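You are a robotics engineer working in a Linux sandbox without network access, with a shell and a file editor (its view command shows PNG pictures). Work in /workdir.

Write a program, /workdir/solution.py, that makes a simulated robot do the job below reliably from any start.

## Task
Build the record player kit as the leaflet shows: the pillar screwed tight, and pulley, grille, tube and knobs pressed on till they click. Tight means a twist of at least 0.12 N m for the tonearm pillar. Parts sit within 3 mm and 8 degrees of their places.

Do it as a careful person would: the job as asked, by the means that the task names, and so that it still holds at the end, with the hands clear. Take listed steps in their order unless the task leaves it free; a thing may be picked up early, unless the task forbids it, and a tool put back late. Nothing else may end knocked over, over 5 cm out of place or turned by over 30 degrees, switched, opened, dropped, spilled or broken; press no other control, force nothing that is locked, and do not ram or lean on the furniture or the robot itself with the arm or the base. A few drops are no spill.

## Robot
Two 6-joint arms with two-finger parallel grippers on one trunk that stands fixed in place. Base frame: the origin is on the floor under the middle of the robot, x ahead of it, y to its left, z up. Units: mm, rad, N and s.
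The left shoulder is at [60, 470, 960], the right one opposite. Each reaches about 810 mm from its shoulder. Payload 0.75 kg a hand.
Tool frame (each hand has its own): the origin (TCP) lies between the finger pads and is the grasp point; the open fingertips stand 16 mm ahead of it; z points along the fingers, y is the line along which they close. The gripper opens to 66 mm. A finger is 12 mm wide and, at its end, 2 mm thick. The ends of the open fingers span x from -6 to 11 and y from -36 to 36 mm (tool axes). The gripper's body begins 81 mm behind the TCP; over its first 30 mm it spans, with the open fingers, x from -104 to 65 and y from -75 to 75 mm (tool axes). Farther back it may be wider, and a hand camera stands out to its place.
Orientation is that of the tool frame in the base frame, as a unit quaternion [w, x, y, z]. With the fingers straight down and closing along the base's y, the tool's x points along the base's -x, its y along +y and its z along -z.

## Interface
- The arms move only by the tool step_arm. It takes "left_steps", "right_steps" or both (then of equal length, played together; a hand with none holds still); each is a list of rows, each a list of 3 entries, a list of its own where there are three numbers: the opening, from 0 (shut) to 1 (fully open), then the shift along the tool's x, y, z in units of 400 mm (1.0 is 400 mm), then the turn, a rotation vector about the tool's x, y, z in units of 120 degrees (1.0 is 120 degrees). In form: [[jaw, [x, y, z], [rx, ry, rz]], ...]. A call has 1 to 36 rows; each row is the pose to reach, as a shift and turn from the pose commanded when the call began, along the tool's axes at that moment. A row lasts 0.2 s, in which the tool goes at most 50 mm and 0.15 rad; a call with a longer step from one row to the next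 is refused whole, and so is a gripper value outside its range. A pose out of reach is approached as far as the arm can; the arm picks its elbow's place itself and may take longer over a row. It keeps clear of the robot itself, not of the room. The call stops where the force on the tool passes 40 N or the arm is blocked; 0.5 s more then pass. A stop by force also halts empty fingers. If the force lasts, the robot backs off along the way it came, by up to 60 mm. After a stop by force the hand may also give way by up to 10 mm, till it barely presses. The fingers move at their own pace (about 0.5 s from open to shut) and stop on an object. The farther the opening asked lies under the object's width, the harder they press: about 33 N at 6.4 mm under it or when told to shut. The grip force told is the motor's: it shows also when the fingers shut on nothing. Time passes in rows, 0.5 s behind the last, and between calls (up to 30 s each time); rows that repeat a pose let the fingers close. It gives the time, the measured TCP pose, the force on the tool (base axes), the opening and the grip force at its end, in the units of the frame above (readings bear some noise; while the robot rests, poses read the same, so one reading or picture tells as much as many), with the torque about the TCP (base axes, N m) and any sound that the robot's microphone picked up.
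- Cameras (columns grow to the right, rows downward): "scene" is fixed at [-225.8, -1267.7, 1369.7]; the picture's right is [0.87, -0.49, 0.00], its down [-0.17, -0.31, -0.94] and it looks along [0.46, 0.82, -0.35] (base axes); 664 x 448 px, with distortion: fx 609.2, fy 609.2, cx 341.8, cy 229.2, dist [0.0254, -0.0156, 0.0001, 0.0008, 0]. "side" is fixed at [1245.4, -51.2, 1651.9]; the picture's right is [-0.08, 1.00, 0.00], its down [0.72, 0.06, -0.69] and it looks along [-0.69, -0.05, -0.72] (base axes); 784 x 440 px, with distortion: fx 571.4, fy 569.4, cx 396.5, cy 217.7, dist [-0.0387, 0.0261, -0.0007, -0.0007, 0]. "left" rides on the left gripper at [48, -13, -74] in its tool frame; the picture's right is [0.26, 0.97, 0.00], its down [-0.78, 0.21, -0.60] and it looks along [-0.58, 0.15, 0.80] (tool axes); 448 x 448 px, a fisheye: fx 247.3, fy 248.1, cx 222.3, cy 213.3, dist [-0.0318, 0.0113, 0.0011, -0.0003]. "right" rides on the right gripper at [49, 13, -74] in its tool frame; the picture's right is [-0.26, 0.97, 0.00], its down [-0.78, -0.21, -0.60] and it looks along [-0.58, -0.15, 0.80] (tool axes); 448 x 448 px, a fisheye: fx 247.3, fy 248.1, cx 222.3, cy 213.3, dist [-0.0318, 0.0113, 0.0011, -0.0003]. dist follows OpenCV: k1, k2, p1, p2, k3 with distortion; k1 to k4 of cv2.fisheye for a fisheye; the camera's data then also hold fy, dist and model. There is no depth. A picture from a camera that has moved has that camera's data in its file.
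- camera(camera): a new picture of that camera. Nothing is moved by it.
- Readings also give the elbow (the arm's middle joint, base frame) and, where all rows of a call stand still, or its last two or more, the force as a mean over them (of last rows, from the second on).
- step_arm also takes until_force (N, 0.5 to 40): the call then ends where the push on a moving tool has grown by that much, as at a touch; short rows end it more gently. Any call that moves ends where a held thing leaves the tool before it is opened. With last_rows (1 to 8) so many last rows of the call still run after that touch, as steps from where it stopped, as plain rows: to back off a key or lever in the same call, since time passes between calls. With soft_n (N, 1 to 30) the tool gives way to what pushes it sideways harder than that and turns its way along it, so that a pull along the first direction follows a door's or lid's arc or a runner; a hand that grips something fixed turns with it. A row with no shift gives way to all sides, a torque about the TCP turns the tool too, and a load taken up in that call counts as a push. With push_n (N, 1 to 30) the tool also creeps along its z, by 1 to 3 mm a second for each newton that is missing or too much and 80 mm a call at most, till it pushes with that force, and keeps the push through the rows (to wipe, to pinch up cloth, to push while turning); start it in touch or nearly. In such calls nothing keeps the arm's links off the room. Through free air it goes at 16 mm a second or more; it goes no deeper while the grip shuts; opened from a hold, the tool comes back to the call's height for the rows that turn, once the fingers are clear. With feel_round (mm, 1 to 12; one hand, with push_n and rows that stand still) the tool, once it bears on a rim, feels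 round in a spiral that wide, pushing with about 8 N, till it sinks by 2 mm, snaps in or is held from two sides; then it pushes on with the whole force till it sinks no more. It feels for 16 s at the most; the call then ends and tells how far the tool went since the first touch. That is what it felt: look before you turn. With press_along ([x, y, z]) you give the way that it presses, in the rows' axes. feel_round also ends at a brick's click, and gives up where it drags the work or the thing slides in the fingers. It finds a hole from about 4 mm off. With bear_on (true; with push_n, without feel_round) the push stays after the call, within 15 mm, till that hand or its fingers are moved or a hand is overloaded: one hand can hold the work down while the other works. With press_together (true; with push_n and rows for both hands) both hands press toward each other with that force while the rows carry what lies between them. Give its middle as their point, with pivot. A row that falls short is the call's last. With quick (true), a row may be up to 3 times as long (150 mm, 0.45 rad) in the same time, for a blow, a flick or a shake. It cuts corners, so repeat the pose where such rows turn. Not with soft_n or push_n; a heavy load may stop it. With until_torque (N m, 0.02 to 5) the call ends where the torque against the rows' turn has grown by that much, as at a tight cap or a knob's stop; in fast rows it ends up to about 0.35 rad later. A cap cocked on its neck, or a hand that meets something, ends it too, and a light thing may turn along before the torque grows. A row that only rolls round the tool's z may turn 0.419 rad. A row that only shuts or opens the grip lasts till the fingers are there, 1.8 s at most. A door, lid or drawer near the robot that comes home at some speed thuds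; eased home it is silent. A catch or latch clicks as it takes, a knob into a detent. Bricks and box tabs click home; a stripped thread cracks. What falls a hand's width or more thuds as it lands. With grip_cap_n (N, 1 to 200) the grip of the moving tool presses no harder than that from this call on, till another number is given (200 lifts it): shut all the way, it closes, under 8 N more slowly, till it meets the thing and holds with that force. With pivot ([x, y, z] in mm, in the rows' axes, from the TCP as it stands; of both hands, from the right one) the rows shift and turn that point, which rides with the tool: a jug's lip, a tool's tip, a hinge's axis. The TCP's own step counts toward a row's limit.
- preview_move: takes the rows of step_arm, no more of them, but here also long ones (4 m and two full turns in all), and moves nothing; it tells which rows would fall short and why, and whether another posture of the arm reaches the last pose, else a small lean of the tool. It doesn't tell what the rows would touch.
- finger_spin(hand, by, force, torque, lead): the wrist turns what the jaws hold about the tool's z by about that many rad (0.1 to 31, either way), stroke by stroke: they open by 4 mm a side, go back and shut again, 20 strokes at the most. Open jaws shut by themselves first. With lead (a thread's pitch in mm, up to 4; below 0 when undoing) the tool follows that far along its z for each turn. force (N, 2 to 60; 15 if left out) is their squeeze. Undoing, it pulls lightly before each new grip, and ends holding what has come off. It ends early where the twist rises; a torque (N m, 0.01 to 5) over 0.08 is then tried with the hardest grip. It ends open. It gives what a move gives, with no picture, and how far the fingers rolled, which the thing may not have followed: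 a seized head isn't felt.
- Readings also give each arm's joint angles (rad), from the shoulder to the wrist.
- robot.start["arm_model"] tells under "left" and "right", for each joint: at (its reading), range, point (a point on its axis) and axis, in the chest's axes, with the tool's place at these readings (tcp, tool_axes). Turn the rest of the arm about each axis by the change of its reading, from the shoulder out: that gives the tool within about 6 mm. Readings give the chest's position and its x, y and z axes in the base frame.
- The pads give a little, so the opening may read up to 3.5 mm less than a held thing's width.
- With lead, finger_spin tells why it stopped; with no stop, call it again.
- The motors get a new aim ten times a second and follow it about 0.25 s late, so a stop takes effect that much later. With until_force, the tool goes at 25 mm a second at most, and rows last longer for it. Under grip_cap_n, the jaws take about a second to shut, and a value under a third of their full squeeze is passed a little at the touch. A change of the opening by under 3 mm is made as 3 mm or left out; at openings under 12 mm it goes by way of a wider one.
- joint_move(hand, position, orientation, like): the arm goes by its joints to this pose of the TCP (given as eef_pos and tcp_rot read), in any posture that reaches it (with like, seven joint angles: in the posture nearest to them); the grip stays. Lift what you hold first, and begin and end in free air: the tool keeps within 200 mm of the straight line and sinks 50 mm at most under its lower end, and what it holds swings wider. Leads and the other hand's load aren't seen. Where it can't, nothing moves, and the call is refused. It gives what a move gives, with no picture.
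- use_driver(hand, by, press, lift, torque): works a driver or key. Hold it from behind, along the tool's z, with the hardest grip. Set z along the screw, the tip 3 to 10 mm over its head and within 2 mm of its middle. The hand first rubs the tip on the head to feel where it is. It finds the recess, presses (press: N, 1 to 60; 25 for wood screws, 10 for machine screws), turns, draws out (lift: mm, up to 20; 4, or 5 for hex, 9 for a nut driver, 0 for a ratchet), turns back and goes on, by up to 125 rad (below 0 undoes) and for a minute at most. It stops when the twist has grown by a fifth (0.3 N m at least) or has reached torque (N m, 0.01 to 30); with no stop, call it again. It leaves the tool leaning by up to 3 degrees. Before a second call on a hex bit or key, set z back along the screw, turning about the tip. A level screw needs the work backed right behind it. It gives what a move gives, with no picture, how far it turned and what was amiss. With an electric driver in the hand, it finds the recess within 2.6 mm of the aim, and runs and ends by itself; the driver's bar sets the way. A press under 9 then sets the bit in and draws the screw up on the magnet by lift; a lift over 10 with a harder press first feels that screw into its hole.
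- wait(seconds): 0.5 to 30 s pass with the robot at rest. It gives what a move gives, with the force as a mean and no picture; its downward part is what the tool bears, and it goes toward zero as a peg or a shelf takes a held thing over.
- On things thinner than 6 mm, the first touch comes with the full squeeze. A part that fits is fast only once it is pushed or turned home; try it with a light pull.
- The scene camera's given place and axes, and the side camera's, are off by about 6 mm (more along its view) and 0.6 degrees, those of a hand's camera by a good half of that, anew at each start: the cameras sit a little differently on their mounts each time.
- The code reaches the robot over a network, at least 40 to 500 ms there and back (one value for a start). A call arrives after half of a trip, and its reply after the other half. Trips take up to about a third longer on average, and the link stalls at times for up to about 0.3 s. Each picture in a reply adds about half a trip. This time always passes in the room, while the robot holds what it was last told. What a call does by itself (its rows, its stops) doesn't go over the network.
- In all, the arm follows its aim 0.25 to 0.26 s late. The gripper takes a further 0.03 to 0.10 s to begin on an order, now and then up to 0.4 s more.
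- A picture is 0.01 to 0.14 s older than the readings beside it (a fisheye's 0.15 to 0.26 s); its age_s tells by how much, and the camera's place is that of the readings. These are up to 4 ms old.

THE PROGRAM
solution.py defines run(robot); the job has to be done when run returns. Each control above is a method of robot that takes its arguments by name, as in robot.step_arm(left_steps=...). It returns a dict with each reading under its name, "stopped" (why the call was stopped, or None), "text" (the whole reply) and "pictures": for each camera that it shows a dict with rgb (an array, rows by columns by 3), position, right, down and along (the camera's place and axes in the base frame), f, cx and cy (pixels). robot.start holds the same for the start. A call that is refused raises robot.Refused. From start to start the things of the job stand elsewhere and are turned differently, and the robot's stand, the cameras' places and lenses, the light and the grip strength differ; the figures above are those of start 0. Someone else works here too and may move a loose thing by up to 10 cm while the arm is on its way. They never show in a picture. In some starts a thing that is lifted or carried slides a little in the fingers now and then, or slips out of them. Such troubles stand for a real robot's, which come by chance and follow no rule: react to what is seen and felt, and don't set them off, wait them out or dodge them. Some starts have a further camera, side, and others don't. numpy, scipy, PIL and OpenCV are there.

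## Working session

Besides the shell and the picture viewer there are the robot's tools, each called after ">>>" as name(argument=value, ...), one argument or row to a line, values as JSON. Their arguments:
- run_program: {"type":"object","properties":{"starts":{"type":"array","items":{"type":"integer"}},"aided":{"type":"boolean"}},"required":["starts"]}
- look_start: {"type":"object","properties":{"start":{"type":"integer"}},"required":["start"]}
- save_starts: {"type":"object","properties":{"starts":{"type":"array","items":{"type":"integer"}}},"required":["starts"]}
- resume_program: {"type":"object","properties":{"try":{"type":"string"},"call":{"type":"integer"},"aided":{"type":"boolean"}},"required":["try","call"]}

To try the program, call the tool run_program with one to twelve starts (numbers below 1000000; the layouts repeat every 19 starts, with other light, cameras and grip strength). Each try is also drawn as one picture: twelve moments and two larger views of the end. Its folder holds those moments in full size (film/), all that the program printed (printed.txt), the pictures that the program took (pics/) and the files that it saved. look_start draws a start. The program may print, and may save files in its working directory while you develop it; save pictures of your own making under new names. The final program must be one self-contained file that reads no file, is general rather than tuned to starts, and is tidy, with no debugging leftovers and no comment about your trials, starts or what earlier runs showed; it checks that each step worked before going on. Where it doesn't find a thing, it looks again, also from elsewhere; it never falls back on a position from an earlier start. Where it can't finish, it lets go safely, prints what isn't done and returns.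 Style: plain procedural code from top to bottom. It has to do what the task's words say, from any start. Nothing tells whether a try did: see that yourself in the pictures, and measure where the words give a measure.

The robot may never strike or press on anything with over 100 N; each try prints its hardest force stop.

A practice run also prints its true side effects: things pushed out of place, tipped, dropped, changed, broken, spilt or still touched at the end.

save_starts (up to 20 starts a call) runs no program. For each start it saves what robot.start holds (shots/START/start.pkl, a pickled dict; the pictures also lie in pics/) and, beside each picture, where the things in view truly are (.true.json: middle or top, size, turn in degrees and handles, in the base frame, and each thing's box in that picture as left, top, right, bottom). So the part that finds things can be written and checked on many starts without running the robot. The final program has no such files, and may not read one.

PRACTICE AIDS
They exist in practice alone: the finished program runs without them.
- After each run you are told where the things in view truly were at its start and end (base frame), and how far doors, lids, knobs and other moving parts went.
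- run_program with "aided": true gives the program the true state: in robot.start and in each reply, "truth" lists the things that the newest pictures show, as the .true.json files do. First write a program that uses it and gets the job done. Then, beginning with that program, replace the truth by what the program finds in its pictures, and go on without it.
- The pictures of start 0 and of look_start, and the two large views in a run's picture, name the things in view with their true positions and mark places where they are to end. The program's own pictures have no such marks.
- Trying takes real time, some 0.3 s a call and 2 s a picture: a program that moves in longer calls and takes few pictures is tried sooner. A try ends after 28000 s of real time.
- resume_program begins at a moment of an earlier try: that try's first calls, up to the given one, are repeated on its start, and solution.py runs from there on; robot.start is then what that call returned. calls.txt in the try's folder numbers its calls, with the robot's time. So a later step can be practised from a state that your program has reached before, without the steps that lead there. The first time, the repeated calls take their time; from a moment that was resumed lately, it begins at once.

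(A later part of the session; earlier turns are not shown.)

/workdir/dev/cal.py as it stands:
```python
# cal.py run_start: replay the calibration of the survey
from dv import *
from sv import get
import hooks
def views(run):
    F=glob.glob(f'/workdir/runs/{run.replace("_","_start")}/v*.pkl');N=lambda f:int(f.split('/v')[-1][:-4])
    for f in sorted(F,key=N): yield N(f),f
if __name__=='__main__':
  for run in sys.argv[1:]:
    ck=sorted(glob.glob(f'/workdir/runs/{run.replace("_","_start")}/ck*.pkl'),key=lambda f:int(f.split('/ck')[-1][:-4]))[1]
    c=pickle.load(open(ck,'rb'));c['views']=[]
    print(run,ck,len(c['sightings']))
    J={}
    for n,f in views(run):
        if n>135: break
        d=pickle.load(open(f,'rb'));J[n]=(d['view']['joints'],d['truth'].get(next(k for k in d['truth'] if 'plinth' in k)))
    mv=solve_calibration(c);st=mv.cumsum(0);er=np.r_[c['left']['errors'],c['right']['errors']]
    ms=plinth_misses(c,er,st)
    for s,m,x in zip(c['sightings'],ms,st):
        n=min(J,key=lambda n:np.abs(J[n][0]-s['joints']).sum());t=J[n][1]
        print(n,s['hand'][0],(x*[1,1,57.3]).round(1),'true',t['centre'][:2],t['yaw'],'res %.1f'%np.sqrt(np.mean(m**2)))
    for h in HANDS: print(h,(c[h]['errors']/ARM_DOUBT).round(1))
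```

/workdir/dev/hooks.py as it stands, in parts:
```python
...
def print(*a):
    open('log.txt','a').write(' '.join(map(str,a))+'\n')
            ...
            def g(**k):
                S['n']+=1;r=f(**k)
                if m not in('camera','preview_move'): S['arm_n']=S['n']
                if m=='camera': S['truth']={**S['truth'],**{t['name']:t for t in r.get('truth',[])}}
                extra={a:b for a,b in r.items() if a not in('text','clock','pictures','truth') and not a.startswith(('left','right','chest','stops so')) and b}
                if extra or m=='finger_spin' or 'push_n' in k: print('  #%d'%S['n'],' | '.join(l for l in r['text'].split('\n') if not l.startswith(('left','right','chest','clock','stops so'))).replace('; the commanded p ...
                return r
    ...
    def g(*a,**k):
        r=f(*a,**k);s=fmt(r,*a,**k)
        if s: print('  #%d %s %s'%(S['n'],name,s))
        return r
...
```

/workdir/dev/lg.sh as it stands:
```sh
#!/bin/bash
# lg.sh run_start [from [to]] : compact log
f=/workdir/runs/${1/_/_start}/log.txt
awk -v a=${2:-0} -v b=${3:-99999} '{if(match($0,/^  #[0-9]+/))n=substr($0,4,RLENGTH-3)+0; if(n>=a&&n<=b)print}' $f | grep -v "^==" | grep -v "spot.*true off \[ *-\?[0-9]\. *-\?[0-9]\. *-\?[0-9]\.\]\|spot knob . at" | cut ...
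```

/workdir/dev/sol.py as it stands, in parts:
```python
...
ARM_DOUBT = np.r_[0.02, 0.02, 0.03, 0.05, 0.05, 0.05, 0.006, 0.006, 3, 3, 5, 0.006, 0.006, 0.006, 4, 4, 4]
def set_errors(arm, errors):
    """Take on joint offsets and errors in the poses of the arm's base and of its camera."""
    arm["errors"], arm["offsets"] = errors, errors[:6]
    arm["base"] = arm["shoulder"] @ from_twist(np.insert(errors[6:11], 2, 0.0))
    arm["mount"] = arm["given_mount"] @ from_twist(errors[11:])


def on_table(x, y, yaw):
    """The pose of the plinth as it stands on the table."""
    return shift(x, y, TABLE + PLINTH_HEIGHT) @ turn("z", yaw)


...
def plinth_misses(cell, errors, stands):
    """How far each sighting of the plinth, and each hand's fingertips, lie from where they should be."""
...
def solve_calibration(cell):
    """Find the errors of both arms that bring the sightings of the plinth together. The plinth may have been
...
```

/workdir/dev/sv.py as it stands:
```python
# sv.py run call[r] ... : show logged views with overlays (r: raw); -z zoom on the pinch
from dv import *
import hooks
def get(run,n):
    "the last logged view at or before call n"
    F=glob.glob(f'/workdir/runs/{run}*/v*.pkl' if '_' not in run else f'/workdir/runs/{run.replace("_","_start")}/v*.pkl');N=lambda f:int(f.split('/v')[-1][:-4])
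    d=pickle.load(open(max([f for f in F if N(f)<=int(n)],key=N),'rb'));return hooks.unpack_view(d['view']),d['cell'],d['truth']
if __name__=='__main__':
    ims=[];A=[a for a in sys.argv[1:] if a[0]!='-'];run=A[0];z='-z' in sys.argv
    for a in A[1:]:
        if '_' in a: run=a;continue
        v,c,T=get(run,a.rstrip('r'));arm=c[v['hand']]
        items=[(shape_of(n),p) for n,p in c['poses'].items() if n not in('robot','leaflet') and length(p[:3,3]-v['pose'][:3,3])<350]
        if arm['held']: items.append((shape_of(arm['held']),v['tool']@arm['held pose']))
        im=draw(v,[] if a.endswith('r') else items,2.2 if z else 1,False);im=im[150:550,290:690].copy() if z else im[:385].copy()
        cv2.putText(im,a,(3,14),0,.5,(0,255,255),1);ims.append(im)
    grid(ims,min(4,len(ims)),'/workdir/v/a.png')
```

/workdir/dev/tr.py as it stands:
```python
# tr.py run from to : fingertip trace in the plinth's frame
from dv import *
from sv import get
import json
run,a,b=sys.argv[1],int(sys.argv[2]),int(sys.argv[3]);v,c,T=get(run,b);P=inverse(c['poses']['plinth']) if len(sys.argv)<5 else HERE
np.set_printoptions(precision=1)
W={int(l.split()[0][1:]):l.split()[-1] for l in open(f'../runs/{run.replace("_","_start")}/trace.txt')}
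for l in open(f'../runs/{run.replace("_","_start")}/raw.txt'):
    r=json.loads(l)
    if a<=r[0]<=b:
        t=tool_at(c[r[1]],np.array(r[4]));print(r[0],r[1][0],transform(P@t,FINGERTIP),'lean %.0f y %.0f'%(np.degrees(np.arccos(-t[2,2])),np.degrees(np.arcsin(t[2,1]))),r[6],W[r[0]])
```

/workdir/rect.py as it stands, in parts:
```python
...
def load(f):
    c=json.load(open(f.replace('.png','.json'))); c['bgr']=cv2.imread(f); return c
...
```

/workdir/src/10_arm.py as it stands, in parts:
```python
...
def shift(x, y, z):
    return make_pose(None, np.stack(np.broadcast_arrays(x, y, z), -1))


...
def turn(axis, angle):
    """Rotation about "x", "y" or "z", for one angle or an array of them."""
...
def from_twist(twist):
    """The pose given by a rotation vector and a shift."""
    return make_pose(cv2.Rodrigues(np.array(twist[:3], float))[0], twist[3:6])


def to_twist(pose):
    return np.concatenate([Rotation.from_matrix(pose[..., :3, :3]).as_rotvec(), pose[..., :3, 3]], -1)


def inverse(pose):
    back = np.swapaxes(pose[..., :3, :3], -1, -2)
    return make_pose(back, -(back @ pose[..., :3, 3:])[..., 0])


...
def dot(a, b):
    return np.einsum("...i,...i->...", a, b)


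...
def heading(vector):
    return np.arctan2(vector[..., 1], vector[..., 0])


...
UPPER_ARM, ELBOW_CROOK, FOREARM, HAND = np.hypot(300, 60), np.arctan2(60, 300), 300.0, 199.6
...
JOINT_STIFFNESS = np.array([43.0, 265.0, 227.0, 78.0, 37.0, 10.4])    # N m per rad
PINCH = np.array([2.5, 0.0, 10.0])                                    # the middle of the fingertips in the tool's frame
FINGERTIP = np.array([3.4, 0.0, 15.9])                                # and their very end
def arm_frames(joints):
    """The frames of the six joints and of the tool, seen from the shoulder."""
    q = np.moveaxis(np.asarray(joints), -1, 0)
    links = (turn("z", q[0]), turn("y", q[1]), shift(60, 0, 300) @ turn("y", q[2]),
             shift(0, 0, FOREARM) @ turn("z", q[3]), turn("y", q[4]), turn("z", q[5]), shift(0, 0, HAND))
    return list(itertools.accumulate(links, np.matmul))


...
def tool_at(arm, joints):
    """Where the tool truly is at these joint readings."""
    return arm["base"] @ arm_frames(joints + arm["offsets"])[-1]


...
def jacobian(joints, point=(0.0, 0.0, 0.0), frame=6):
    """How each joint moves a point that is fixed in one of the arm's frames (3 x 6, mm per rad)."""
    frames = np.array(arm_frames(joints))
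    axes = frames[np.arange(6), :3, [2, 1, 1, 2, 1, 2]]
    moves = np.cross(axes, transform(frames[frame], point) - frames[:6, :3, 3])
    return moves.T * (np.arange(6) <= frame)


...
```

```bash
cd /workdir/dev; export OMP_NUM_THREADS=1; cat > cal2.py <<'E'
from cal import *
for run in sys.argv[1:]:
    ck=sorted(glob.glob(f'/workdir/runs/{run.replace("_","_start")}/ck*.pkl'),key=lambda f:int(f.split('/ck')[-1][:-4]))[1]
    c=pickle.load(open(ck,'rb'));c['views']=[]
    mv=solve_calibration(c);st=mv.cumsum(0);er=np.r_[c['left']['errors'],c['right']['errors']]
    ms=plinth_misses(c,er,st);H=np.array([s['hand'] for s in c['sightings']]);r=np.sqrt(np.mean(ms**2,1))
    print(run,'res l %.1f r %.1f'%(np.median(r[:-2][H=='left']),np.median(r[:-2][H=='right'])),'tips',ms[-2,3:]/4,ms[-1,3:]/4,'mount',c['left']['errors'][11:]*[57,57,57,1,1,1],c['right']['errors'][11:]*[57,57,57,1,1,1])
E
python3 cal2.py $(ls ../runs | grep -E "^03[29]" | sed 's/start//'); python3 sv.py 039_5706 8 14 20 23 179 181 258 260
```

```text
Traceback (most recent call last):
  File "/workdir/dev/cal2.py", line 3, in <module>
    ck=sorted(glob.glob(f'/workdir/runs/{run.replace("_","_start")}/ck*.pkl'),key=lambda f:int(f.split('/ck')[-1][:-4]))[1]
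       ~~~~~~~~~~~~~~~~~~~~~~~~~~~~~~~~~~~~~~~~~~~~~~~~~~~~~~~~~~~~~~~~~~~~~~~~~~~~~~~~~~~~~~~~~~~~~~~~~~~~~~~~~~~~~~~~~^^^
IndexError: list index out of range
```

View /workdir/v/a.png

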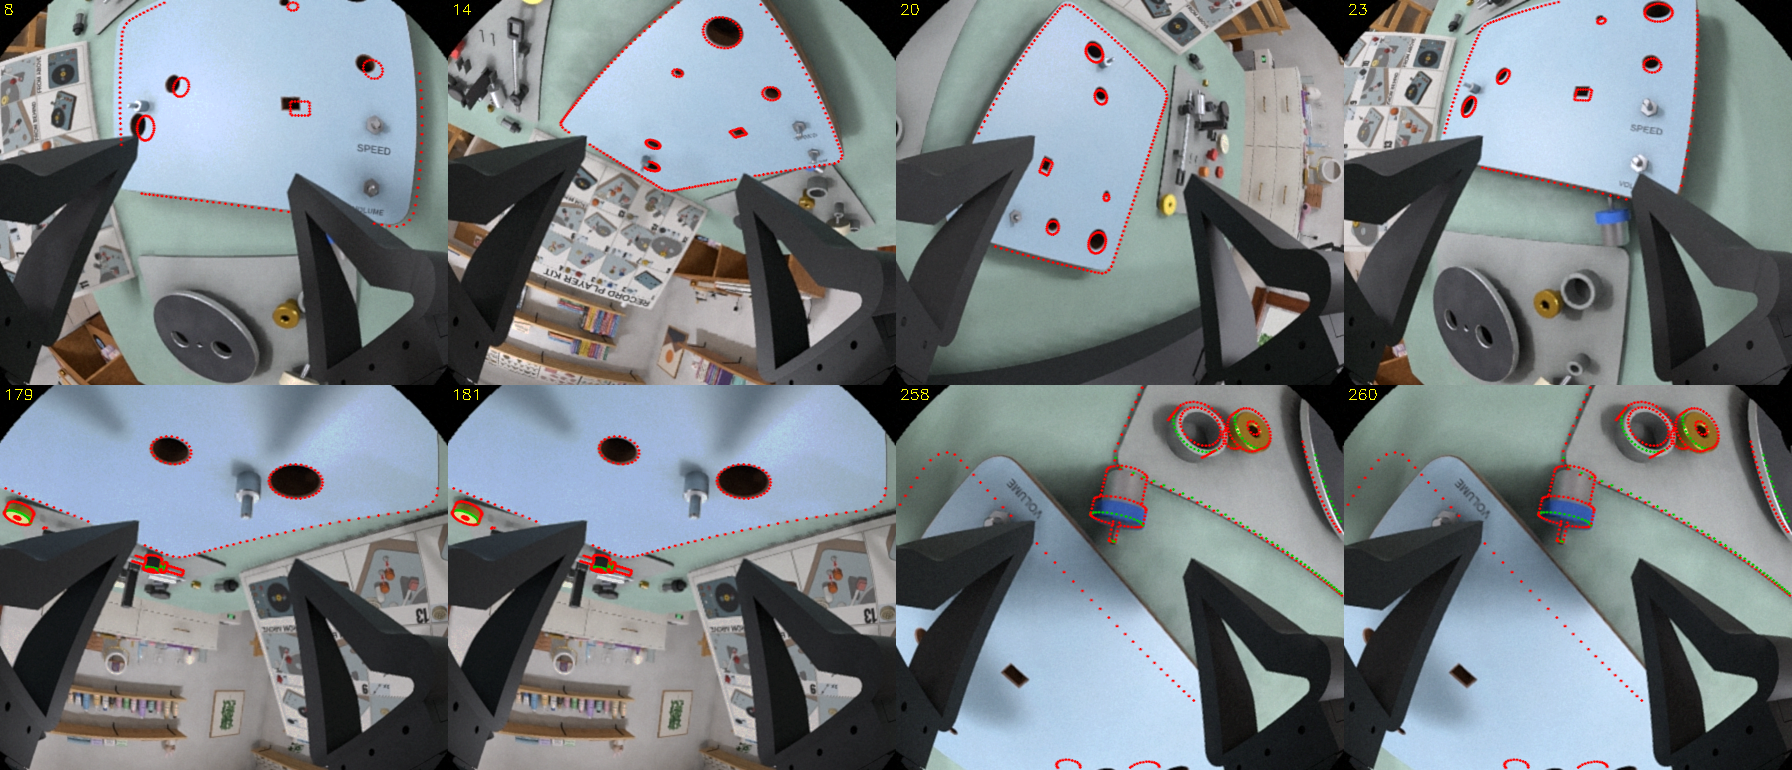

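```bash
cd /workdir/dev; export OMP_NUM_THREADS=1; sed -i 's/\[:-4\]))\[1\]/[:-4]))[-1]/' cal2.py cal.py; sed -i "s/    mv=solve_calibration(c);st=mv.cumsum(0);er=np.r_\[c\['left'\]\['errors'\],c\['right'\]\['errors'\]\]/    s=c['sightings'][0];a=c[s['hand']];P=tool_at(a,s['joints'])@a['mount']@s['seen'];c['poses']['plinth']=P;mv=solve_calibration(c);st=mv.cumsum(0);er=np.r_[c['left']['errors'],c['right']['errors']]/" cal2.py cal.py; python3 cal2.py $(ls ../runs | grep -E "^039" | sed 's/start//'); python3 tr.py 039_5706 176 184; python3 tr.py 039_5706 274 282
```

```text
039_1918 res l 0.9 r 0.5 tips [-0.3  0.1  0. ] [-0.1  0.2  0.1] mount [ 0.  -0.  -0.  -0.9  2.3  0. ] [-0.1  0.1  0.   4.1 -0.4 -4. ]
039_5700 res l 0.5 r 0.5 tips [-0.1  0.1  0.1] [-0.1  0.2  0.2] mount [-0.2 -0.1 -0.1  4.5  2.9  0.8] [-0.1 -0.   0.  -0.2  5.4 -2.2]
039_5701 res l 0.4 r 0.6 tips [-0.1  0.   0. ] [-0.1  0.4 -0. ] mount [-0.2  0.1  0.1  2.   3.3 -1. ] [-0.2  0.2  0.2  1.3  3.8  4.3]
039_5702 res l 0.4 r 0.4 tips [-0.1  0.2  0.1] [-0.2 -0.   0.1] mount [-0.3 -0.1  0.  -2.   0.1  2.2] [-0.1  0.4  0.3  1.1  1.9 -3.4]
039_5703 res l 0.4 r 0.4 tips [-0.1  0.1  0.1] [-0.3  0.3  0.1] mount [-0.5  0.3  0.3 -3.3 -1.1  3.4] [-0.1  0.5  0.3  4.9  6.6  5.4]
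039_5704 res l 0.5 r 0.5 tips [-0.   0.1  0. ] [-0.   0.2  0.1] mount [ 0.3  0.  -0.1  1.9  1.7  0.7] [-0.1  0.2  0.1  1.5  5.2  5.8]
039_5705 res l 0.4 r 0.8 tips [0.  0.  0.1] [-0.1  0.   0.2] mount [ 0.2  0.3  0.2  1.8 -0.7  9.1] [ 0.1  0.1  0.   0.4 -4.6 -6.2]
039_5706 res l 1.5 r 0.5 tips [-0.3  0.  -0.3] [-0.1  0.1 -0. ] mount [-0.3  0.2  0.1  3.4  3.6  1.8] [-0.3  0.   0.1  3.4  0.6  8.6]
039_5707 res l 0.4 r 0.5 tips [-0.1  0.1  0. ] [-0.1  0.   0.1] mount [-0.2 -0.2 -0.2  0.8 -2.8  2.2] [0.1 0.2 0.2 0.5 3.2 2.1]
039_5709 res l 0.4 r 0.4 tips [-0.1  0.   0.1] [-0.1  0.3 -0. ] mount [ 0.1  0.1  0.1  0.7 -1.5  5.9] [-0.1 -0.1 -0.1 -2.2  3.1  9.3]
039_5713 res l 0.6 r 0.4 tips [-0. -0. -0.] [-0.2  0.3  0. ] mount [-0.4  0.  -0.   1.1 -2.   0.7] [ 0.   0.1  0.  -2.   1.6 -5.6]
039_5716 res l 0.4 r 0.5 tips [-0.1  0.1  0.1] [-0.1  0.1  0.1] mount [-0.3  0.  -0.   2.4  1.8 -0. ] [0.  0.3 0.2 1.2 6.3 5.3]
176 l [-77.9 -24.1  11.7] lean 40 y 4 [-7.7, 6.0, 1.3] 53.0
177 l [-78.8 -22.9   6.9] lean 40 y 3 [-8.5, 5.7, 2.2] 53.0
178 l [-79.4 -19.5   2.8] lean 40 y 3 [-6.7, 5.5, 2.0] 53.0
179 l [-80.5 -17.5  -0.8] lean 39 y 3 [-8.6, 6.5, 3.5] 53.0
180 l [-81.4 -15.7  -2.9] lean 39 y 2 [-8.9, 7.2, 4.3] 53.0
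181 l [-81.8 -15.9  -3.1] lean 38 y 2 [-18.1, 18.2, 13.0] 53.7
182 l [-91.2 -19.4   3.8] lean 40 y 2 [-1.0, 4.4, 9.6] 11.4
183 l [-92.3 -20.5   3.9] lean 40 y 3 [-4.4, 5.9, 7.8] 21.0
184 l [-57.5 -31.7   4.3] lean 37 y 1 [7.8, -7.1, -3.2] 21.4
274 l [  68.2 -125.3   15.9] lean 20 y 0 [-6.4, 7.5, 0.7] 65.9
275 l [  68.2 -125.2   15.9] lean 20 y 0 [-6.5, 7.2, 0.7] 65.9
277 l [  71.5 -126.6    2.8] lean 20 y 0 [3.0, -4.4, 12.4] 39.0
278 l [  71.3 -126.7    2.9] lean 20 y 1 [0.8, -4.3, 15.3] 39.3
279 l [  71.2 -126.8    3. ] lean 19 y 1 [-0.1, -4.0, 19.6] 39.5
280 l [  73.2 -131.1  -11.9] lean 20 y 1 [1.0, -2.5, 6.5] 0.0
281 l [  72.9 -131.7  -12.1] lean 20 y 1 [5.6, -4.9, 8.4] 9.9
282 l [  63.  -123.    28.9] lean 20 y 1 [-7.1, 7.6, 0.0] 10.0
```

```bash
cd /workdir; cat src/60_planning.py
```

```text
# ---------------------------------------------------------------- planning grasps

PINCH_DEPTHS = {7: 0, 11.5: 0.15, 14: 0.7, 15.5: 2}     # tool z at which a part may be pinched, and how poor that is
SPARE = 9.0                                              # by how much the fingers open beyond a part's width
STANDOFF = 45.0                                          # how far the tool stands back before it reaches for a part
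REGRASP = 2.5                                            # what it costs to put a part down and take it anew
TOP_HEAVY = ("hub", "rest", "pillar", "cartridge", "tube")    # parts that don't stand upright on the table


def spins_of(name, seated=False):
    """The turns about its own axis that make no difference to a part."""
    count = 24 if KIT[name]["round"] or (seated and name == "platter") else 1 if name == "tonearm" else 2
    return turn("z", np.arange(count) * 2 * np.pi / count)


def levelled(name, pose):
    """The same pose of a round part, spun so that its y is level."""
    return pose @ turn("z", heading(pose[2, :2])) if KIT[name]["round"] else pose


def holds_of(name):
    """The ways to hold a part: the tool's poses in its frame, the widths, and how poor each way is."""
    pitches, solids, found = turn("y", np.pi - np.radians(np.arange(-180, 180, 7.5))), shape_of(name)["solids"], []
    for (frame, width), (depth, cost) in itertools.product(KIT[name]["grips"], PINCH_DEPTHS.items()):
        holds = frame @ pitches @ shift(-0.5 if name == "pillar" else -PINCH[0], 0, -depth)
        if name == "platter":
            holds = holds[(holds[:, 2, 2] < -0.75) & (depth < 15)]
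        else:
            holds = holds[clearance(solids, holds, hand_points(width + 2), 1) > 0]
        cost += 0.1 * (frame is not KIT[name]["grips"][0][0]) + 1.5 * (width < 10)
        found += [(hold, width, cost + 12 * hold[2, 0] ** 2 * (name == "platter")) for hold in holds]
    return map(np.array, zip(*found))


def awkwardness(cell, hand, tools, widths, without):
    """How awkward each tool pose is with the fingers round a width; infinite where it is out of reach or blocked.
    The open fingers may rest on the floor."""
    arm, solids = cell[hand], obstacles(cell, without)
    floors, costs = solids["half"][:, 0] == 150, np.full(tools.shape[:-2], np.inf)
    for width in np.unique(widths):
        good = (tools[..., 2, 2] < -0.45) & (widths == width)
        for back in (0, STANDOFF):
            good[good] = within_limits(joints_for(arm, tools[good] @ shift(0, 0, -back)))
        poses, joints = tools[good], joints_for(arm, tools[good])
        spread, tips = hand_points(min(width + SPARE, JAW_OPEN)), finger_sections(np.array([15.9, 8]), width).reshape(-1, 3)
        spread_height, tip_height, body_height = (
            np.minimum(clearance(solids[floors], poses, points, 12), transform(poses, points)[..., 2].min(1) - TABLE)
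            for points in (spread[spread[:, 2] > 0], tips, spread[spread[:, 2] < -35]))
        room = np.minimum.reduce([clearance(solids[~floors], poses, np.vstack([spread, tips]), 6), body_height - 4,
                                  clearance(solids[~floors], poses, spread[spread[:, 2] < -60], 14) - 8])
        costs[good] = (np.where((room > -1) & (tip_height > -0.3), 3 * (1 - room / 6) ** 2, np.inf)
                       + 0.3 * np.maximum(1.5 - spread_height, 0) + np.arccos(-poses[:, 2, 2].clip(-1, 1)) ** 2
                       + 2 * np.maximum(0.6 - joints[:, 2], 0) + np.maximum(0.6 - joints[:, 4], 0) + 0.005 * joints[:, 5] ** 4
                       + 6 * np.maximum(joints[:, 1] - 1.1, 0))
    return costs


def skewed_width(width, skew):
    """How wide a part is for fingers that meet it askew."""
    return np.minimum(width / np.cos(skew) + 14 * abs(np.tan(skew)), JAW_OPEN - SPARE)


def grasp_costs(cell, hand, name, pose, holds, widths, skew=0.0):
    """The tool poses that take a part in each hold, by hold and spin, and their costs."""
    pinches = levelled(name, pose) @ spins_of(name) @ holds[:, None] @ shift(*PINCH)
    tools = make_pose((turn("z", skew) @ pinches)[..., :3, :3], pinches[..., :3, 3]) @ shift(*-PINCH)
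    return tools, awkwardness(cell, hand, tools, skewed_width(widths, skew)[:, None], (name,))


def seat_of(cell, name):
    return cell["poses"][KIT[name]["parent"]] @ KIT[name]["seat"]


def seating_costs(cell, hand, name, holds, widths):
    """The tool poses that seat a part in each hold, by hold and spin, and their costs. The camera should look
    along the way in, and the part may be let go before the last bit of that way."""
    seat, kit = seat_of(cell, name), KIT[name]
    seats, outward = seat @ spins_of(name, seated=True), seat[:3, 2]
    tools = (np.vstack([seats, flipped(name, seats)]) if kit["reversible"] else seats) @ holds[:, None]
    stations = [min(kit["depth"] - 6.5, 7)] if outward[2] > 0.5 else [0, 25, 50]
    costs = np.max([awkwardness(cell, hand, offset(tools, gap * outward), widths[:, None], (name,)) for gap in stations], 0)
    slant = np.arccos(unit(tools[..., :3, :3] @ cell[hand]["mount"][:3, 3]) @ outward)
    if name == "cartridge":    # the other hand needs room to hold the tonearm down
        hub = cell["poses"]["tonearm"][:3, 3]
        toward_helper = unit((cell[OTHER[hand]]["shoulder"][:3, 3] - hub) * [1, 1, 0])
        costs += np.maximum(((tools @ shift(-20, 0, -110))[..., :3, 3] - hub) @ toward_helper - 30, 0) ** 2 / 1500
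    return tools, costs + (2 if outward[2] > 0.5 else 0.3) * np.maximum(slant - 0.6, 0) ** 2


def free_place(cell, hands, name):
    """A place on a free patch of the table, well within the reach of these hands."""
    places = FIELD[::4, ::4].reshape(-1, 3)
    places = places[over_table(cell, places, 130)]
    away = np.max([length((places - cell[hand]["shoulder"][:3, 3])[:, :2]) for hand in hands], 0)
    room = np.minimum(gaps(obstacles(cell, (name,)), places).min(0), 110)
    return places[(room - np.abs(away - 430) / 4 - np.maximum(away - 660, 0)).argmax()]


def staging_poses(cell, hands, name):
    """Poses in which a part may be put down for these hands."""
    tilts = [tilt for tilt in KIT[name]["tilts"] if tilt > 0 or name not in TOP_HEAVY]
    poses = [turn("z", yaw) @ turn("y", tilt) for tilt in tilts
             for yaw in spaced(0, 2 * np.pi, 0.8 if np.sin(tilt) > 0.1 or not KIT[name]["round"] else 7)]
    return set_down(name, np.array(poses), free_place(cell, hands, name), TABLE)


def plan_route(cell, name, holds, widths, poor, left):
    """For each hand the cost that is left from each hold to the seat if stops may lie on the way, and these stops.
    A stop is a pose on the table with the cost that is left from there."""
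    poses = np.vstack([staging_poses(cell, hands, name) for hands in (HANDS[:1], HANDS[1:], HANDS)])
    grasps = {hand: np.array([grasp_costs(cell, hand, name, pose, holds, widths)[1].min(1) for pose in poses]) for hand in HANDS}
    for _ in range(3):
        onward = REGRASP + np.min([grasps[hand] + poor + left[hand] for hand in HANDS], (0, 2))
        left = {hand: np.minimum(left[hand], (grasps[hand] + onward[:, None]).min(0)) for hand in HANDS}
    return left, list(zip(poses, onward))


def best_grasp(cell, name, holds, widths, onward):
    """The best way to take a part from where it lies, given each hand's costs from each hold onward. A part
    that allows no proper grasp is met askew, so that it turns as the fingers shut."""
    for skews in ((0,), (-0.35, 0.35, -0.7, 0.7, -1, 1)):
        ways = list(itertools.product(HANDS, skews))
        tools, costs = map(np.array, zip(*[grasp_costs(cell, hand, name, cell["poses"][name], holds, widths, skew) for hand, skew in ways]))
        costs += np.array([onward[hand] + 2 * abs(skew) for hand, skew in ways])[..., None]
        way, hold, spin = np.unravel_index(costs.argmin(), costs.shape)
        if np.isfinite(costs.min()):
            break
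    hand, skew = ways[way]
    return {"hand": hand, "tool": tools[way, hold, spin], "hold": holds[hold], "width": widths[hold],
            "span": skewed_width(widths[hold], skew), "cost": costs.min(), "stops": []}


def plan_pick(cell, name):
    """The best way to take a part so that it gets to its seat, straight away or by way of stops."""
    holds, widths, poor = holds_of(name)
    left = {hand: seating_costs(cell, hand, name, holds, widths)[1].min(1) for hand in HANDS}
    plan = best_grasp(cell, name, holds, widths, {hand: poor + left[hand] for hand in HANDS})
    if plan["cost"] > REGRASP + 1 or plan["span"] > plan["width"]:
        left, stops = plan_route(cell, name, holds, widths, poor, left)
        plan = dict(best_grasp(cell, name, holds, widths, {hand: poor + left[hand] for hand in HANDS}), stops=stops)
    return plan


def plan_put(cell, hand, stops):
    """The pose in which to leave the held part, and whether that is its seat or only a stop on the way."""
    arm = cell[hand]
    name, holds, widths = arm["held"], inverse(arm["held pose"])[None], np.array([arm["grip"]])
    ways = [seating_costs(cell, hand, name, holds, widths)]
    for pose, onward in stops:
        tools, costs = grasp_costs(cell, hand, name, pose, holds, widths)
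        ways.append((tools, costs + onward))
    best = np.argmin([costs.min() for _, costs in ways])
    tools, costs = ways[best]
    if np.isinf(costs.min()):
        raise Setback(f"the {name} can't reach its seat as it is held")
    return tools[0, costs.argmin()] @ arm["held pose"], best == 0


def plan_way(cell):
    """Poses through which to slide the plinth so that the hands reach the seats from above, and the parts in that way."""
    poses, plinth = cell["poses"], cell["poses"]["plinth"]
    rim = np.vstack([outline(150, 110, 16, 8)[0] - drop * UP for drop in (5, 20, 36)])
    seats = {"plinth": plinth}
    for name, kit in KIT.items():
        seats[name] = seats[kit["parent"]] @ kit["seat"]
    needs = [(name, nearest_hand(cell, poses.get(name, seats[name])[:3, 3]), 530, 0.01) for name in KIT]
    needs += [("pillar", hand, 620, 0.05) for hand in HANDS] + [("pillar", nearest_hand(cell, seats["pillar"][:3, 3]), 550, 0.2)]
    goals = (FIELD[15:80:3, 90:210:4].reshape(-1, 3) - plinth[:3, 3]) * [1, 1, 0]
    strain = length(goals) / 10 + sum(weight * np.maximum(length((goals + (seats[name] - cell[hand]["shoulder"])[:3, 3])[:, :2]) - easy, 0) ** 2
                                      for name, hand, easy, weight in needs)
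    solids = obstacles(cell, ("plinth", *KIT))
    least = min(clearance(solids, plinth[None], rim, 14)[0] - 2, 12)
    for goal, bend in itertools.product(goals[np.argsort(strain)], (0, 0.5, -0.2)):
        corners = np.array([0 * UP, goal * [0.5, bend / 2, 0], goal * [1, bend, 0], goal])
        path = offset(plinth, np.vstack([corners[:1]] + [np.linspace(start, end, int(np.ceil(length(end - start) / 30)) + 1)[1:]
                                                         for start, end in zip(corners, corners[1:])]))
        if clearance(solids, path[-1:], rim, 14)[0] > 12 and clearance(solids, path, rim, 14).min() > least:
            rooms = {name: clearance(placed(shape_of(name)["solids"], poses[name]), path, rim, 14) for name in KIT if name in poses}
            return path, [name for name, room in rooms.items() if room.min() < min(room[0] - 2, 8)]
    return plinth[None], []


def plan_slide(cell, stands):
    """The hand that slides the plinth, its tool's pose in the plinth's frame, and as many of the plinth's poses as it reaches."""
    motor, bush = in_hole("motor")[:3, 3], in_hole("bush")[:3, 3]
    leans, spins, rolls = np.reshape(np.meshgrid(np.arange(-0.9, 0.91, 0.1), [0, np.pi], np.arange(-0.3, 0.31, 0.06)), (3, -1))
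    holds = tool_pose(0.47 * motor + 0.53 * bush - 4 * UP, heading(bush - motor) + np.pi / 2, leans, spins, rolls) @ shift(*-PINCH)
    costs = np.array([awkwardness(cell, hand, stands[:, None] @ holds, np.array([44]), ("plinth",)) for hand in HANDS])
    costs = np.maximum.accumulate(costs, 1) + 10 * rolls ** 2 - 0.25 * np.arange(len(stands))[:, None]
    if np.isinf(costs.min()):
        raise Setback("the plinth's holes are out of reach")
    side, last, hold = np.unravel_index(costs.argmin(), costs.shape)
    return HANDS[side], holds[hold], stands[:last + 1]
```

```bash
cd /workdir/dev; export OMP_NUM_THREADS=1; cat > cal3.py <<'E'
from cal import *
from scipy.optimize import least_squares
def torque(q):
    W=((7.8,(36,0,180),1),(7.4,(0,0,150),2),(8.8,(-5,0,80),5))
    return sum(w*jacobian(q,p,f)[2] for w,p,f in W)/1000
def fit(S,arm,kind,show=False):
    J=np.array([s['joints'] for s in S]);T=np.array([torque(q) for q in J]);seen=np.array([s['seen'] for s in S]);Wt=np.array([s['weight'] for s in S])
    X={'A':[0*J,0],'B':[T,np.array([1,.003,.004,.01,.01,.05])],'C':[np.tanh(T/.05),.01],'D':[J-J.mean(0),.01],'E':[0*J,0],'F':[0*J,0]}[kind]
    def res(p,idx):
        a=dict(arm);set_errors(a,p[:17]*ARM_DOUBT);q=J+a['offsets']+X[0]*X[1]*p[20:26]
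        if kind=='E':
            q=q.T;g=[from_twist(p[26+6*i:32+6*i]*[.005,.005,.005,1,1,1]) for i in range(5)]
            F=turn('z',q[0])@g[0]@turn('y',q[1])@g[1]@shift(60,0,300)@turn('y',q[2])@g[2]@shift(0,0,300)@turn('z',q[3])@g[3]@turn('y',q[4])@g[4]@turn('z',q[5])@shift(0,0,HAND)
        else: F=arm_frames(q)[-1]
        sn=seen.copy()
        if kind=='F': sn[:,:3,3]*=1+.01*p[20]
        m=to_twist(inverse(a['base']@F@a['mount']@sn)@on_table(*(P0+p[17:20]*[10,10,.03])))
        tip=(a['mount']@a['fingertips'])[:3,3]/.25
        return np.r_[dot(Wt,m[:,None])[idx].ravel(),tip,p[:17],p[17:20]*.3,p[20:]],m
    P=tool_at(arm,J[0])@arm['mount']@seen[0];P0=np.r_[P[:2,3],heading(P[:3,0])];n=56 if kind=='E' else 26;al=np.ones(len(S),bool)
    p=least_squares(lambda p:res(p,al)[0],np.zeros(n),loss='soft_l1',f_scale=2).x
    r=res(p,al)[0][:6*len(S)].reshape(-1,6)
    if show: print(np.c_[J,r,res(p,al)[1]*[57,57,57,1,1,1]].round(1))
    return '%s %.2f %s'%(kind,np.sqrt(np.mean(r**2,1)).mean(),p[20:26].round(1) if kind not in 'AE' else '')
for run,h in [a.split(':') for a in sys.argv[1:]]:
    ck=sorted(glob.glob(f'/workdir/runs/{run.replace("_","_start")}/ck*.pkl'),key=lambda f:int(f.split('/ck')[-1][:-4]))[-1]
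    c=pickle.load(open(ck,'rb'));S=[s for s in c['sightings'] if s['hand']==h]
    print(run,h,len(S),*[fit(S,c[h],k,k=='A' and run=='039_5706') for k in 'ABCDEF'])
E
python3 cal3.py 039_5706:left 039_1918:left 039_5705:right 039_5700:left 039_5713:left
```

```text
[[-0.7  0.5  1.   0.   1.3 -0.   0.2  0.2  0.9  1.6 -0.9  0.3 -0.   0.1  0.1  0.8 -0.4  0.2]
 [-0.8  0.5  1.6 -0.1  0.6 -1.7  2.3  0.1 -0.9 -0.8  2.9  0.5  0.4 -0.  -0.1 -0.3  1.2  0.2]
 [-1.   0.3  2.1  1.7  0.3 -1.8 -2.3  0.1  2.  -3.  -2.4 -0.2 -0.3  0.   0.3 -1.2 -1.  -0.1]
 [-1.2  1.   0.5  0.6  1.6 -1.6 -0.2 -0.5  1.2  2.7 -1.4 -4.8 -0.1 -0.   0.1  1.  -0.7 -2. ]
 [-1.3  0.8  0.9  0.7  1.4  2.  -1.1  2.7  1.3 -1.2 -1.5  1.  -0.1  0.4  0.2 -0.5 -0.6  0.4]
 [-0.9  0.3  1.8  0.4  0.3  1.7  1.2 -1.6 -1.1  2.6  4.6  1.   0.1 -0.2 -0.1  1.1  1.9  0.4]
 [-0.7  0.3  2.1 -1.6  0.3 -0.4 -0.7 -2.3 -0.3  1.8 -2.8 -4.4 -0.1 -0.3 -0.   0.7 -1.1 -1.9]
 [-0.5  0.3  1.6 -0.2  1.  -1.4 -1.1  2.5  1.9 -1.   1.8  0.4  0.3  0.7  0.3 -0.5  0.7  0.5]
 [-0.3  0.9  0.8 -0.4  1.1 -1.6 -1.   2.7 -0.3 -0.9  0.1  0.5 -0.4  0.3 -0.2 -0.3 -0.3  0.7]
 [ 0.2  0.6  1.2 -0.7  1.3 -2.1  1.1 -1.  -0.8  3.4 -2.5 -0.4  0.1 -0.1 -0.1  1.5 -1.8 -0.2]
 [-0.4  0.4  1.4 -0.1  1.7  0.   1.8 -1.   1.9 -0.1 -1.4  1.2  0.  -0.3  0.2  0.1 -1.4  0.9]
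 [-0.6  0.9  0.6 -0.1  1.9 -0.2  0.1  1.5 -1.6 -1.7  2.6  0.4  0.2  0.2 -0.2 -0.7  1.1  0.2]
 [-0.6  0.9  0.6 -0.1  1.9 -0.2 -0.   0.8 -2.1 -2.1  2.6  0.2 -0.  -0.1 -0.3 -0.8  1.1  0.1]
 [-0.3  0.9  0.9  0.3  1.5  1.3 -0.4 -0.3 -0.7  0.3  0.5  0.2 -0.  -0.6 -0.9  0.1  0.3  0.2]
 [-0.1  0.8  0.9 -0.1  1.6  1.8  0.1 -0.3 -0.3  1.5 -0.7 -1.6  0.  -0.  -0.   0.7  0.1 -0.8]]
039_5706 left 15 A 1.60  B 1.48 [ 0.   0.1  0.6 -0.9  0.1 -0.9] C 1.52 [-0.   0.3 -0.1 -0.2  0.1 -0.6] D 1.49 [-0.3  0.2  0.4 -0.2  0.1 -0. ] E 1.40  F 1.60 [-0.  0.  0.  0.  0.  0.]
039_1918 left 11 A 0.98  B 0.92 [-0.  -0.2  0.1  0.   0.   0.1] C 0.98 [-0.   0.1  0.  -0.  -0.   0.1] D 0.90 [-0.1  0.3 -0.   0.   0.   0. ] E 0.80  F 0.91 [0.5 0.  0.  0.  0.  0. ]
039_5705 right 11 A 0.73  B 0.62 [ 0.   0.1 -0.1  0.1  0.9 -0.2] C 0.62 [ 0.   0.  -0.  -0.1  0.1 -0.1] D 0.63 [ 0.   0.3  0.4 -0.   0.4  0. ] E 0.40  F 0.72 [-0.1  0.   0.   0.   0.   0. ]
039_5700 left 15 A 0.47  B 0.43 [0.  0.  0.1 0.3 0.1 0.1] C 0.45 [ 0.   0.  -0.   0.1  0.   0.1] D 0.42 [ 0.2  0.2  0.1  0.1  0.1 -0. ] E 0.40  F 0.46 [-0.1  0.   0.   0.   0.   0. ]
039_5713 left 11 A 0.60  B 0.56 [0.  0.1 0.  0.1 0.2 0.2] C 0.58 [-0.  -0.1  0.   0.   0.   0.2] D 0.49 [0.2 0.2 0.3 0.  0.2 0. ] E 0.41  F 0.53 [-0.3  0.   0.   0.   0.   0. ]
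```

```bash
cd /workdir; dev/lg.sh 039_5705 100 700 | cut -c1-420; echo; dev/lg.sh 039_1918 130 330 | cut -c1-300
```

```text
#131 spot idler at [525 -307 751] t0 off [10 7 -0] t0; 
#131 candidates cartridge [0.26]; #143 examine cartridge 0.25; #143 spot cartridge at [626 -237 758] t0 off [4 11 0] t0; #156 examine hub 0.43 ends 0.21 0.07; 
#156 candidates grille [0.25]; #170 examine grille 0.34; #170 spot grille at [580 -341 753] t0 off [10 8 -0] t0; 
#170 candidates rest [0.3, 0.3, 0.09]; #182 examine rest 0.54; 
#182 candidates pulley [0.12, 0.08]; #194 examine pulley 0.11; #206 examine pulley 0.04; #206 spot pulley NOT FOUND true [[719.0, -236.0, 747.0], 0]; #206 spot speaker at [655 -343 758] t0 off [10 10 0] t0; 
#206 candidates tube [0.23, 0.23, 0.16]; #218 examine tube 0.33; #218 spot tube at [683 -183 756] t90 off [-1 16 1] t91; 
#218 candidates pillar [0.17, 0.15, 0.13]; #230 examine pillar 0.28 ends 0.21 0.11; #243 examine pillar 0.21 ends 0.16 0.06; 
#243 candidates counterweight [0.26, 0.18, 0.12]; #255 examine counterweight 0.44; 
#327 candidates pulley [0.27]; #339 examine pulley 0.29; #339 spot pulley at [711 -246 748] t1 off [8 10 -1] t0; 
#339 candidates tube [0.28, 0.11, 0.1]; #351 examine tube 0.36; 
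#351 slide left [547.1 62.9] -> [296 48] (goal [296 48]); #366 grasp seen 0.74 miss [0.7 -1.6 0.8] width 48.2; 
#384 locate_plinth [293.5 37.8] yaw -91.7; 
#384 pick motor left w30/30 pitch 22 lean 26 cost 0.5 at [502 230 763] t48 off [-21 5 -8] t81; 
Setback: the motor is not where it was; #389 track_plinth NONE; 
#392 locate_plinth [293.9 38.2] yaw -91.7; 
#401 pick motor left w30/30 pitch 45 lean 38 cost 1.6 at [481 229 755] t81 off [0 6 -0] t81; #411 grasp seen 0.46 miss [-0.4 0.1 1.1] width 28.7; #412 put seat lean 45; #415 held 0.27 moved [0.2 -0.2 -0.2] w 28.7 tilt 0/0; #419 held 0.28 moved [0.1 -0.2 0.4] w 28.7 tilt 0/1; entry [-0.4 0.7 -5.1] [-2.9, 3.2, 1.6]; left [-0.3 0.8 1.6] [-3.9, 4.7, 9.0]; 
#443 inspect motor 0.31 at [-105.2 -36.5 0.4] err [0.4 -0.5 0.6] TRUE [-105.4 -36.8 1 ] tilt 0; 
#443 pick bush left w28/28 pitch 38 lean 34 cost 0.9 at [463 512 752] t71 off [-4 6 0] t71; #453 grasp seen 0.57 miss [-0.1 0.1 0.4] width 26.7; #454 put seat lean 38; #457 held 0.42 moved [0.2 -0.1 0.3] w 26.7 tilt 0/3; #461 held 0.45 moved [0.2 0.1 -0.1] w 26.7 tilt 0/3; entry [0 0.1 -3.4] [-2.8, 7.8, 4.4]; #470 the left went: [-0.1, 2.0, -6.5]; felt [-0 2.1 -10.1] [1.5, -4.2, 0.4]; left [0 2.2 7.9] [-1.3, 2.0, 7.3
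#484 inspect bush 0.63 at [-55.9 -0.3 5.1] err [1 9.6 4.4] TRUE [-56 0 7] tilt 5; pressed 40 [1.5 -0.2 -9.2] [3.2, -3.3, 34.8]; 
#514 inspect bush 0.52 at [-55.4 -0.4 -5.2] err [0.6 -0.7 2.5] TRUE [-55 0 -3] tilt 1; 
#514 pick pulley right w14/14 pitch 30 lean 30 cost 5.6 at [711 -246 748] t1 off [8 10 -1] t0; 
Setback: the fingers missed the pulley; #531 track_plinth NONE; 
#534 locate_plinth [293 37.1] yaw -91.7; 
#582 candidates pulley [0.28, 0.1]; #594 examine pulley 0.30; #594 spot pulley at [713 -248 748] t1 off [6 12 -1] t0; 
#594 candidates pillar [0.23, 0.18, 0.1]; #606 examine pillar 0.18 ends 0.14 0.05; #619 examine pillar 0.29 ends 0.42 0.10; 
#619 pick pulley right w14/14 pitch 30 lean 30 cost 2.5 at [713 -248 748] t1 off [6 12 -1] t0; 
Setback: the fingers missed the pulley; #637 track_plinth NONE; 
#640 locate_plinth [293.6 37.8] yaw -91.7; 


#130 candidates motor [0.16]; #143 examine motor 0.22; 
#143 candidates bush [0.27]; #155 examine bush 0.24; 
#155 candidates hub [0.2, 0.18]; #169 examine hub 0.14 ends 0.11 0.06; #181 examine hub 0.14 ends 0.10 0.06; #181 spot hub at [584 -438 768] t135 off [-135 725 9] t0; 
#181 candidates grille [0.22, 0.2, 0.17]; #194 examine grille 0.31; #194 spot grille at [450 282 775] t21 off [140 -715 -22] t0; 
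#194 candidates pillar [0.23, 0.21, 0.2]; #207 examine pillar 0.34 ends 0.20 0.03; 
#207 slide left [502.9 -37.8] -> [344 -37.8] (goal [344 -32]); 
Setback: the fingers missed the plinth; 
#223 locate_plinth [504.7 -38.7] yaw 175.4; 
#223 slide left [504.7 -38.7] -> [344 -38.7] (goal [344 -32]); 
Setback: the fingers missed the plinth; 
#238 locate_plinth [507.8 -39.5] yaw 175.2; 
#238 slide left [507.8 -39.5] -> [344 -39.5] (goal [344 -32]); 
Setback: the fingers missed the plinth; 
#253 locate_plinth [511 -39.9] yaw 174.9; 
#253 slide left [511 -39.9] -> [455.3 -39.9] (goal [344 -32]); 
Setback: the fingers missed the plinth; 
#270 locate_plinth [511.7 -39.1] yaw 174.7; 
#270 slide left [511.7 -39.1] -> [455.8 -39.1] (goal [344 -32]); 
Setback: the fingers missed the plinth; 
#287 locate_plinth [511.3 -39.3] yaw 174.8; 
#287 pick motor left w30/30 pitch 8 lean 8 cost 4.3 at [487 164 767] t1 off [1 5 -1] t0; 
Setback: the motor is not where it was; 
#292 locate_plinth [511.3 -39 ] yaw 175.1; 
#301 candidates motor [0.18]; #313 examine motor 0.17; 
#313 pick motor left w30/30 pitch 8 lean 7 cost 4.3 at [487 164 767] t1 off [1 5 -1] t0; #324 grasp seen 0.14 miss [0.2 -0.3 0.5] width 28.6; #325 put stop [264 -88] lean 8; #328 held 0.26 moved [-1 -0.4 0.2] w 28.6 tilt 2/1; 
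```

```bash
cd /workdir/dev; export OMP_NUM_THREADS=1; python3 tr.py 039_5705 519 529 base; python3 tr.py 039_1918 210 221; python3 tr.py 039_1918 228 236;  rm ../v/a.png; python3 sv.py 039_5705 519 625 039_1918 212 228 -z
```

```text
519 r [ 699.5 -244.4  767.6] lean 31 y 1 [-9.8, -4.9, 1.6] 23.2
520 r [ 700.8 -244.9  761.9] lean 30 y 1 [-10.5, -4.5, 2.1] 23.2
521 r [ 704.9 -246.9  759.9] lean 30 y 1 [-10.2, -4.4, 2.9] 23.1
522 r [ 706.6 -245.2  756.6] lean 30 y 1 [-10.6, -4.2, 2.6] 23.2
523 r [ 706.8 -245.2  751.2] lean 30 y 1 [-10.0, -3.1, 3.5] 23.2
524 r [ 709.4 -245.7  746.6] lean 30 y 1 [-9.6, -3.6, 3.0] 23.4
525 r [ 713.1 -247.4  753.3] lean 30 y 1 [-18.5, -8.7, 5.4] 23.2
526 r [ 717.5 -245.7  762.1] lean 31 y 2 [-25.0, -11.0, 7.4] 23.2
527 r [ 720.3 -245.7  770.6] lean 31 y 2 [-29.2, -12.0, 8.7] 0.0
528 r [ 720.3 -245.5  770.6] lean 31 y 2 [-21.9, -9.7, 8.6] 9.9
529 r [ 687.7 -247.7  771.2] lean 28 y 0 [11.5, 4.6, -3.0] 9.9
210 l [-85.6 -12.8  40.8] lean 43 y 11 [-3.8, 4.7, 1.6] 66.0
212 l [-71.4 -24.4   9.1] lean 43 y 11 [6.7, -5.4, -3.1] 53.0
213 l [-71.7 -21.3  13.6] lean 43 y 10 [-4.0, 3.2, 0.6] 53.0
214 l [-74.3 -19.7  15.7] lean 43 y 10 [-6.5, 7.1, 2.0] 53.0
215 l [-75.  -18.3   8.8] lean 42 y 10 [-4.2, 3.8, 2.0] 53.0
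216 l [-75.7 -17.1   5.2] lean 42 y 9 [-6.9, 7.1, 2.0] 53.0
217 l [-77.3 -15.3   2.1] lean 41 y 9 [-7.2, 6.6, 3.7] 53.0
218 l [-78.5 -14.    1.9] lean 41 y 10 [-13.8, 14.3, 8.6] 53.0
219 l [-68.2   1.6   3.2] lean 41 y 9 [-5.7, 2.7, 4.7] 0.0
220 l [-70.5   0.2   3.5] lean 41 y 10 [-6.0, 4.1, 5.6] 9.9
221 l [-51.1 -30.   10.9] lean 39 y 10 [7.0, -6.8, -3.8] 9.9
228 l [-72.4 -22.8  10.6] lean 42 y 10 [-4.2, 3.8, 0.2] 52.7
229 l [-75.8 -19.6  16.4] lean 43 y 10 [-7.2, 6.3, 1.3] 52.7
230 l [-76.  -17.1  11.3] lean 43 y 9 [-7.0, 7.8, 1.7] 52.7
231 l [-77.2 -17.1   5.8] lean 42 y 9 [-6.0, 6.6, 1.6] 52.7
232 l [-79.4 -16.4   1.7] lean 41 y 10 [-7.1, 7.3, 2.7] 52.7
233 l [-80.5 -15.7   1.7] lean 41 y 10 [-16.4, 17.0, 9.5] 52.7
234 l [-72.9  -1.2   4.3] lean 42 y 10 [-7.6, 6.1, 5.3] 0.0
235 l [-77.3  -5.1   5.1] lean 41 y 10 [-3.8, 2.6, 5.2] 9.9
236 l [-51.6 -29.   11.7] lean 39 y 10 [6.5, -7.5, -2.9] 9.9
```

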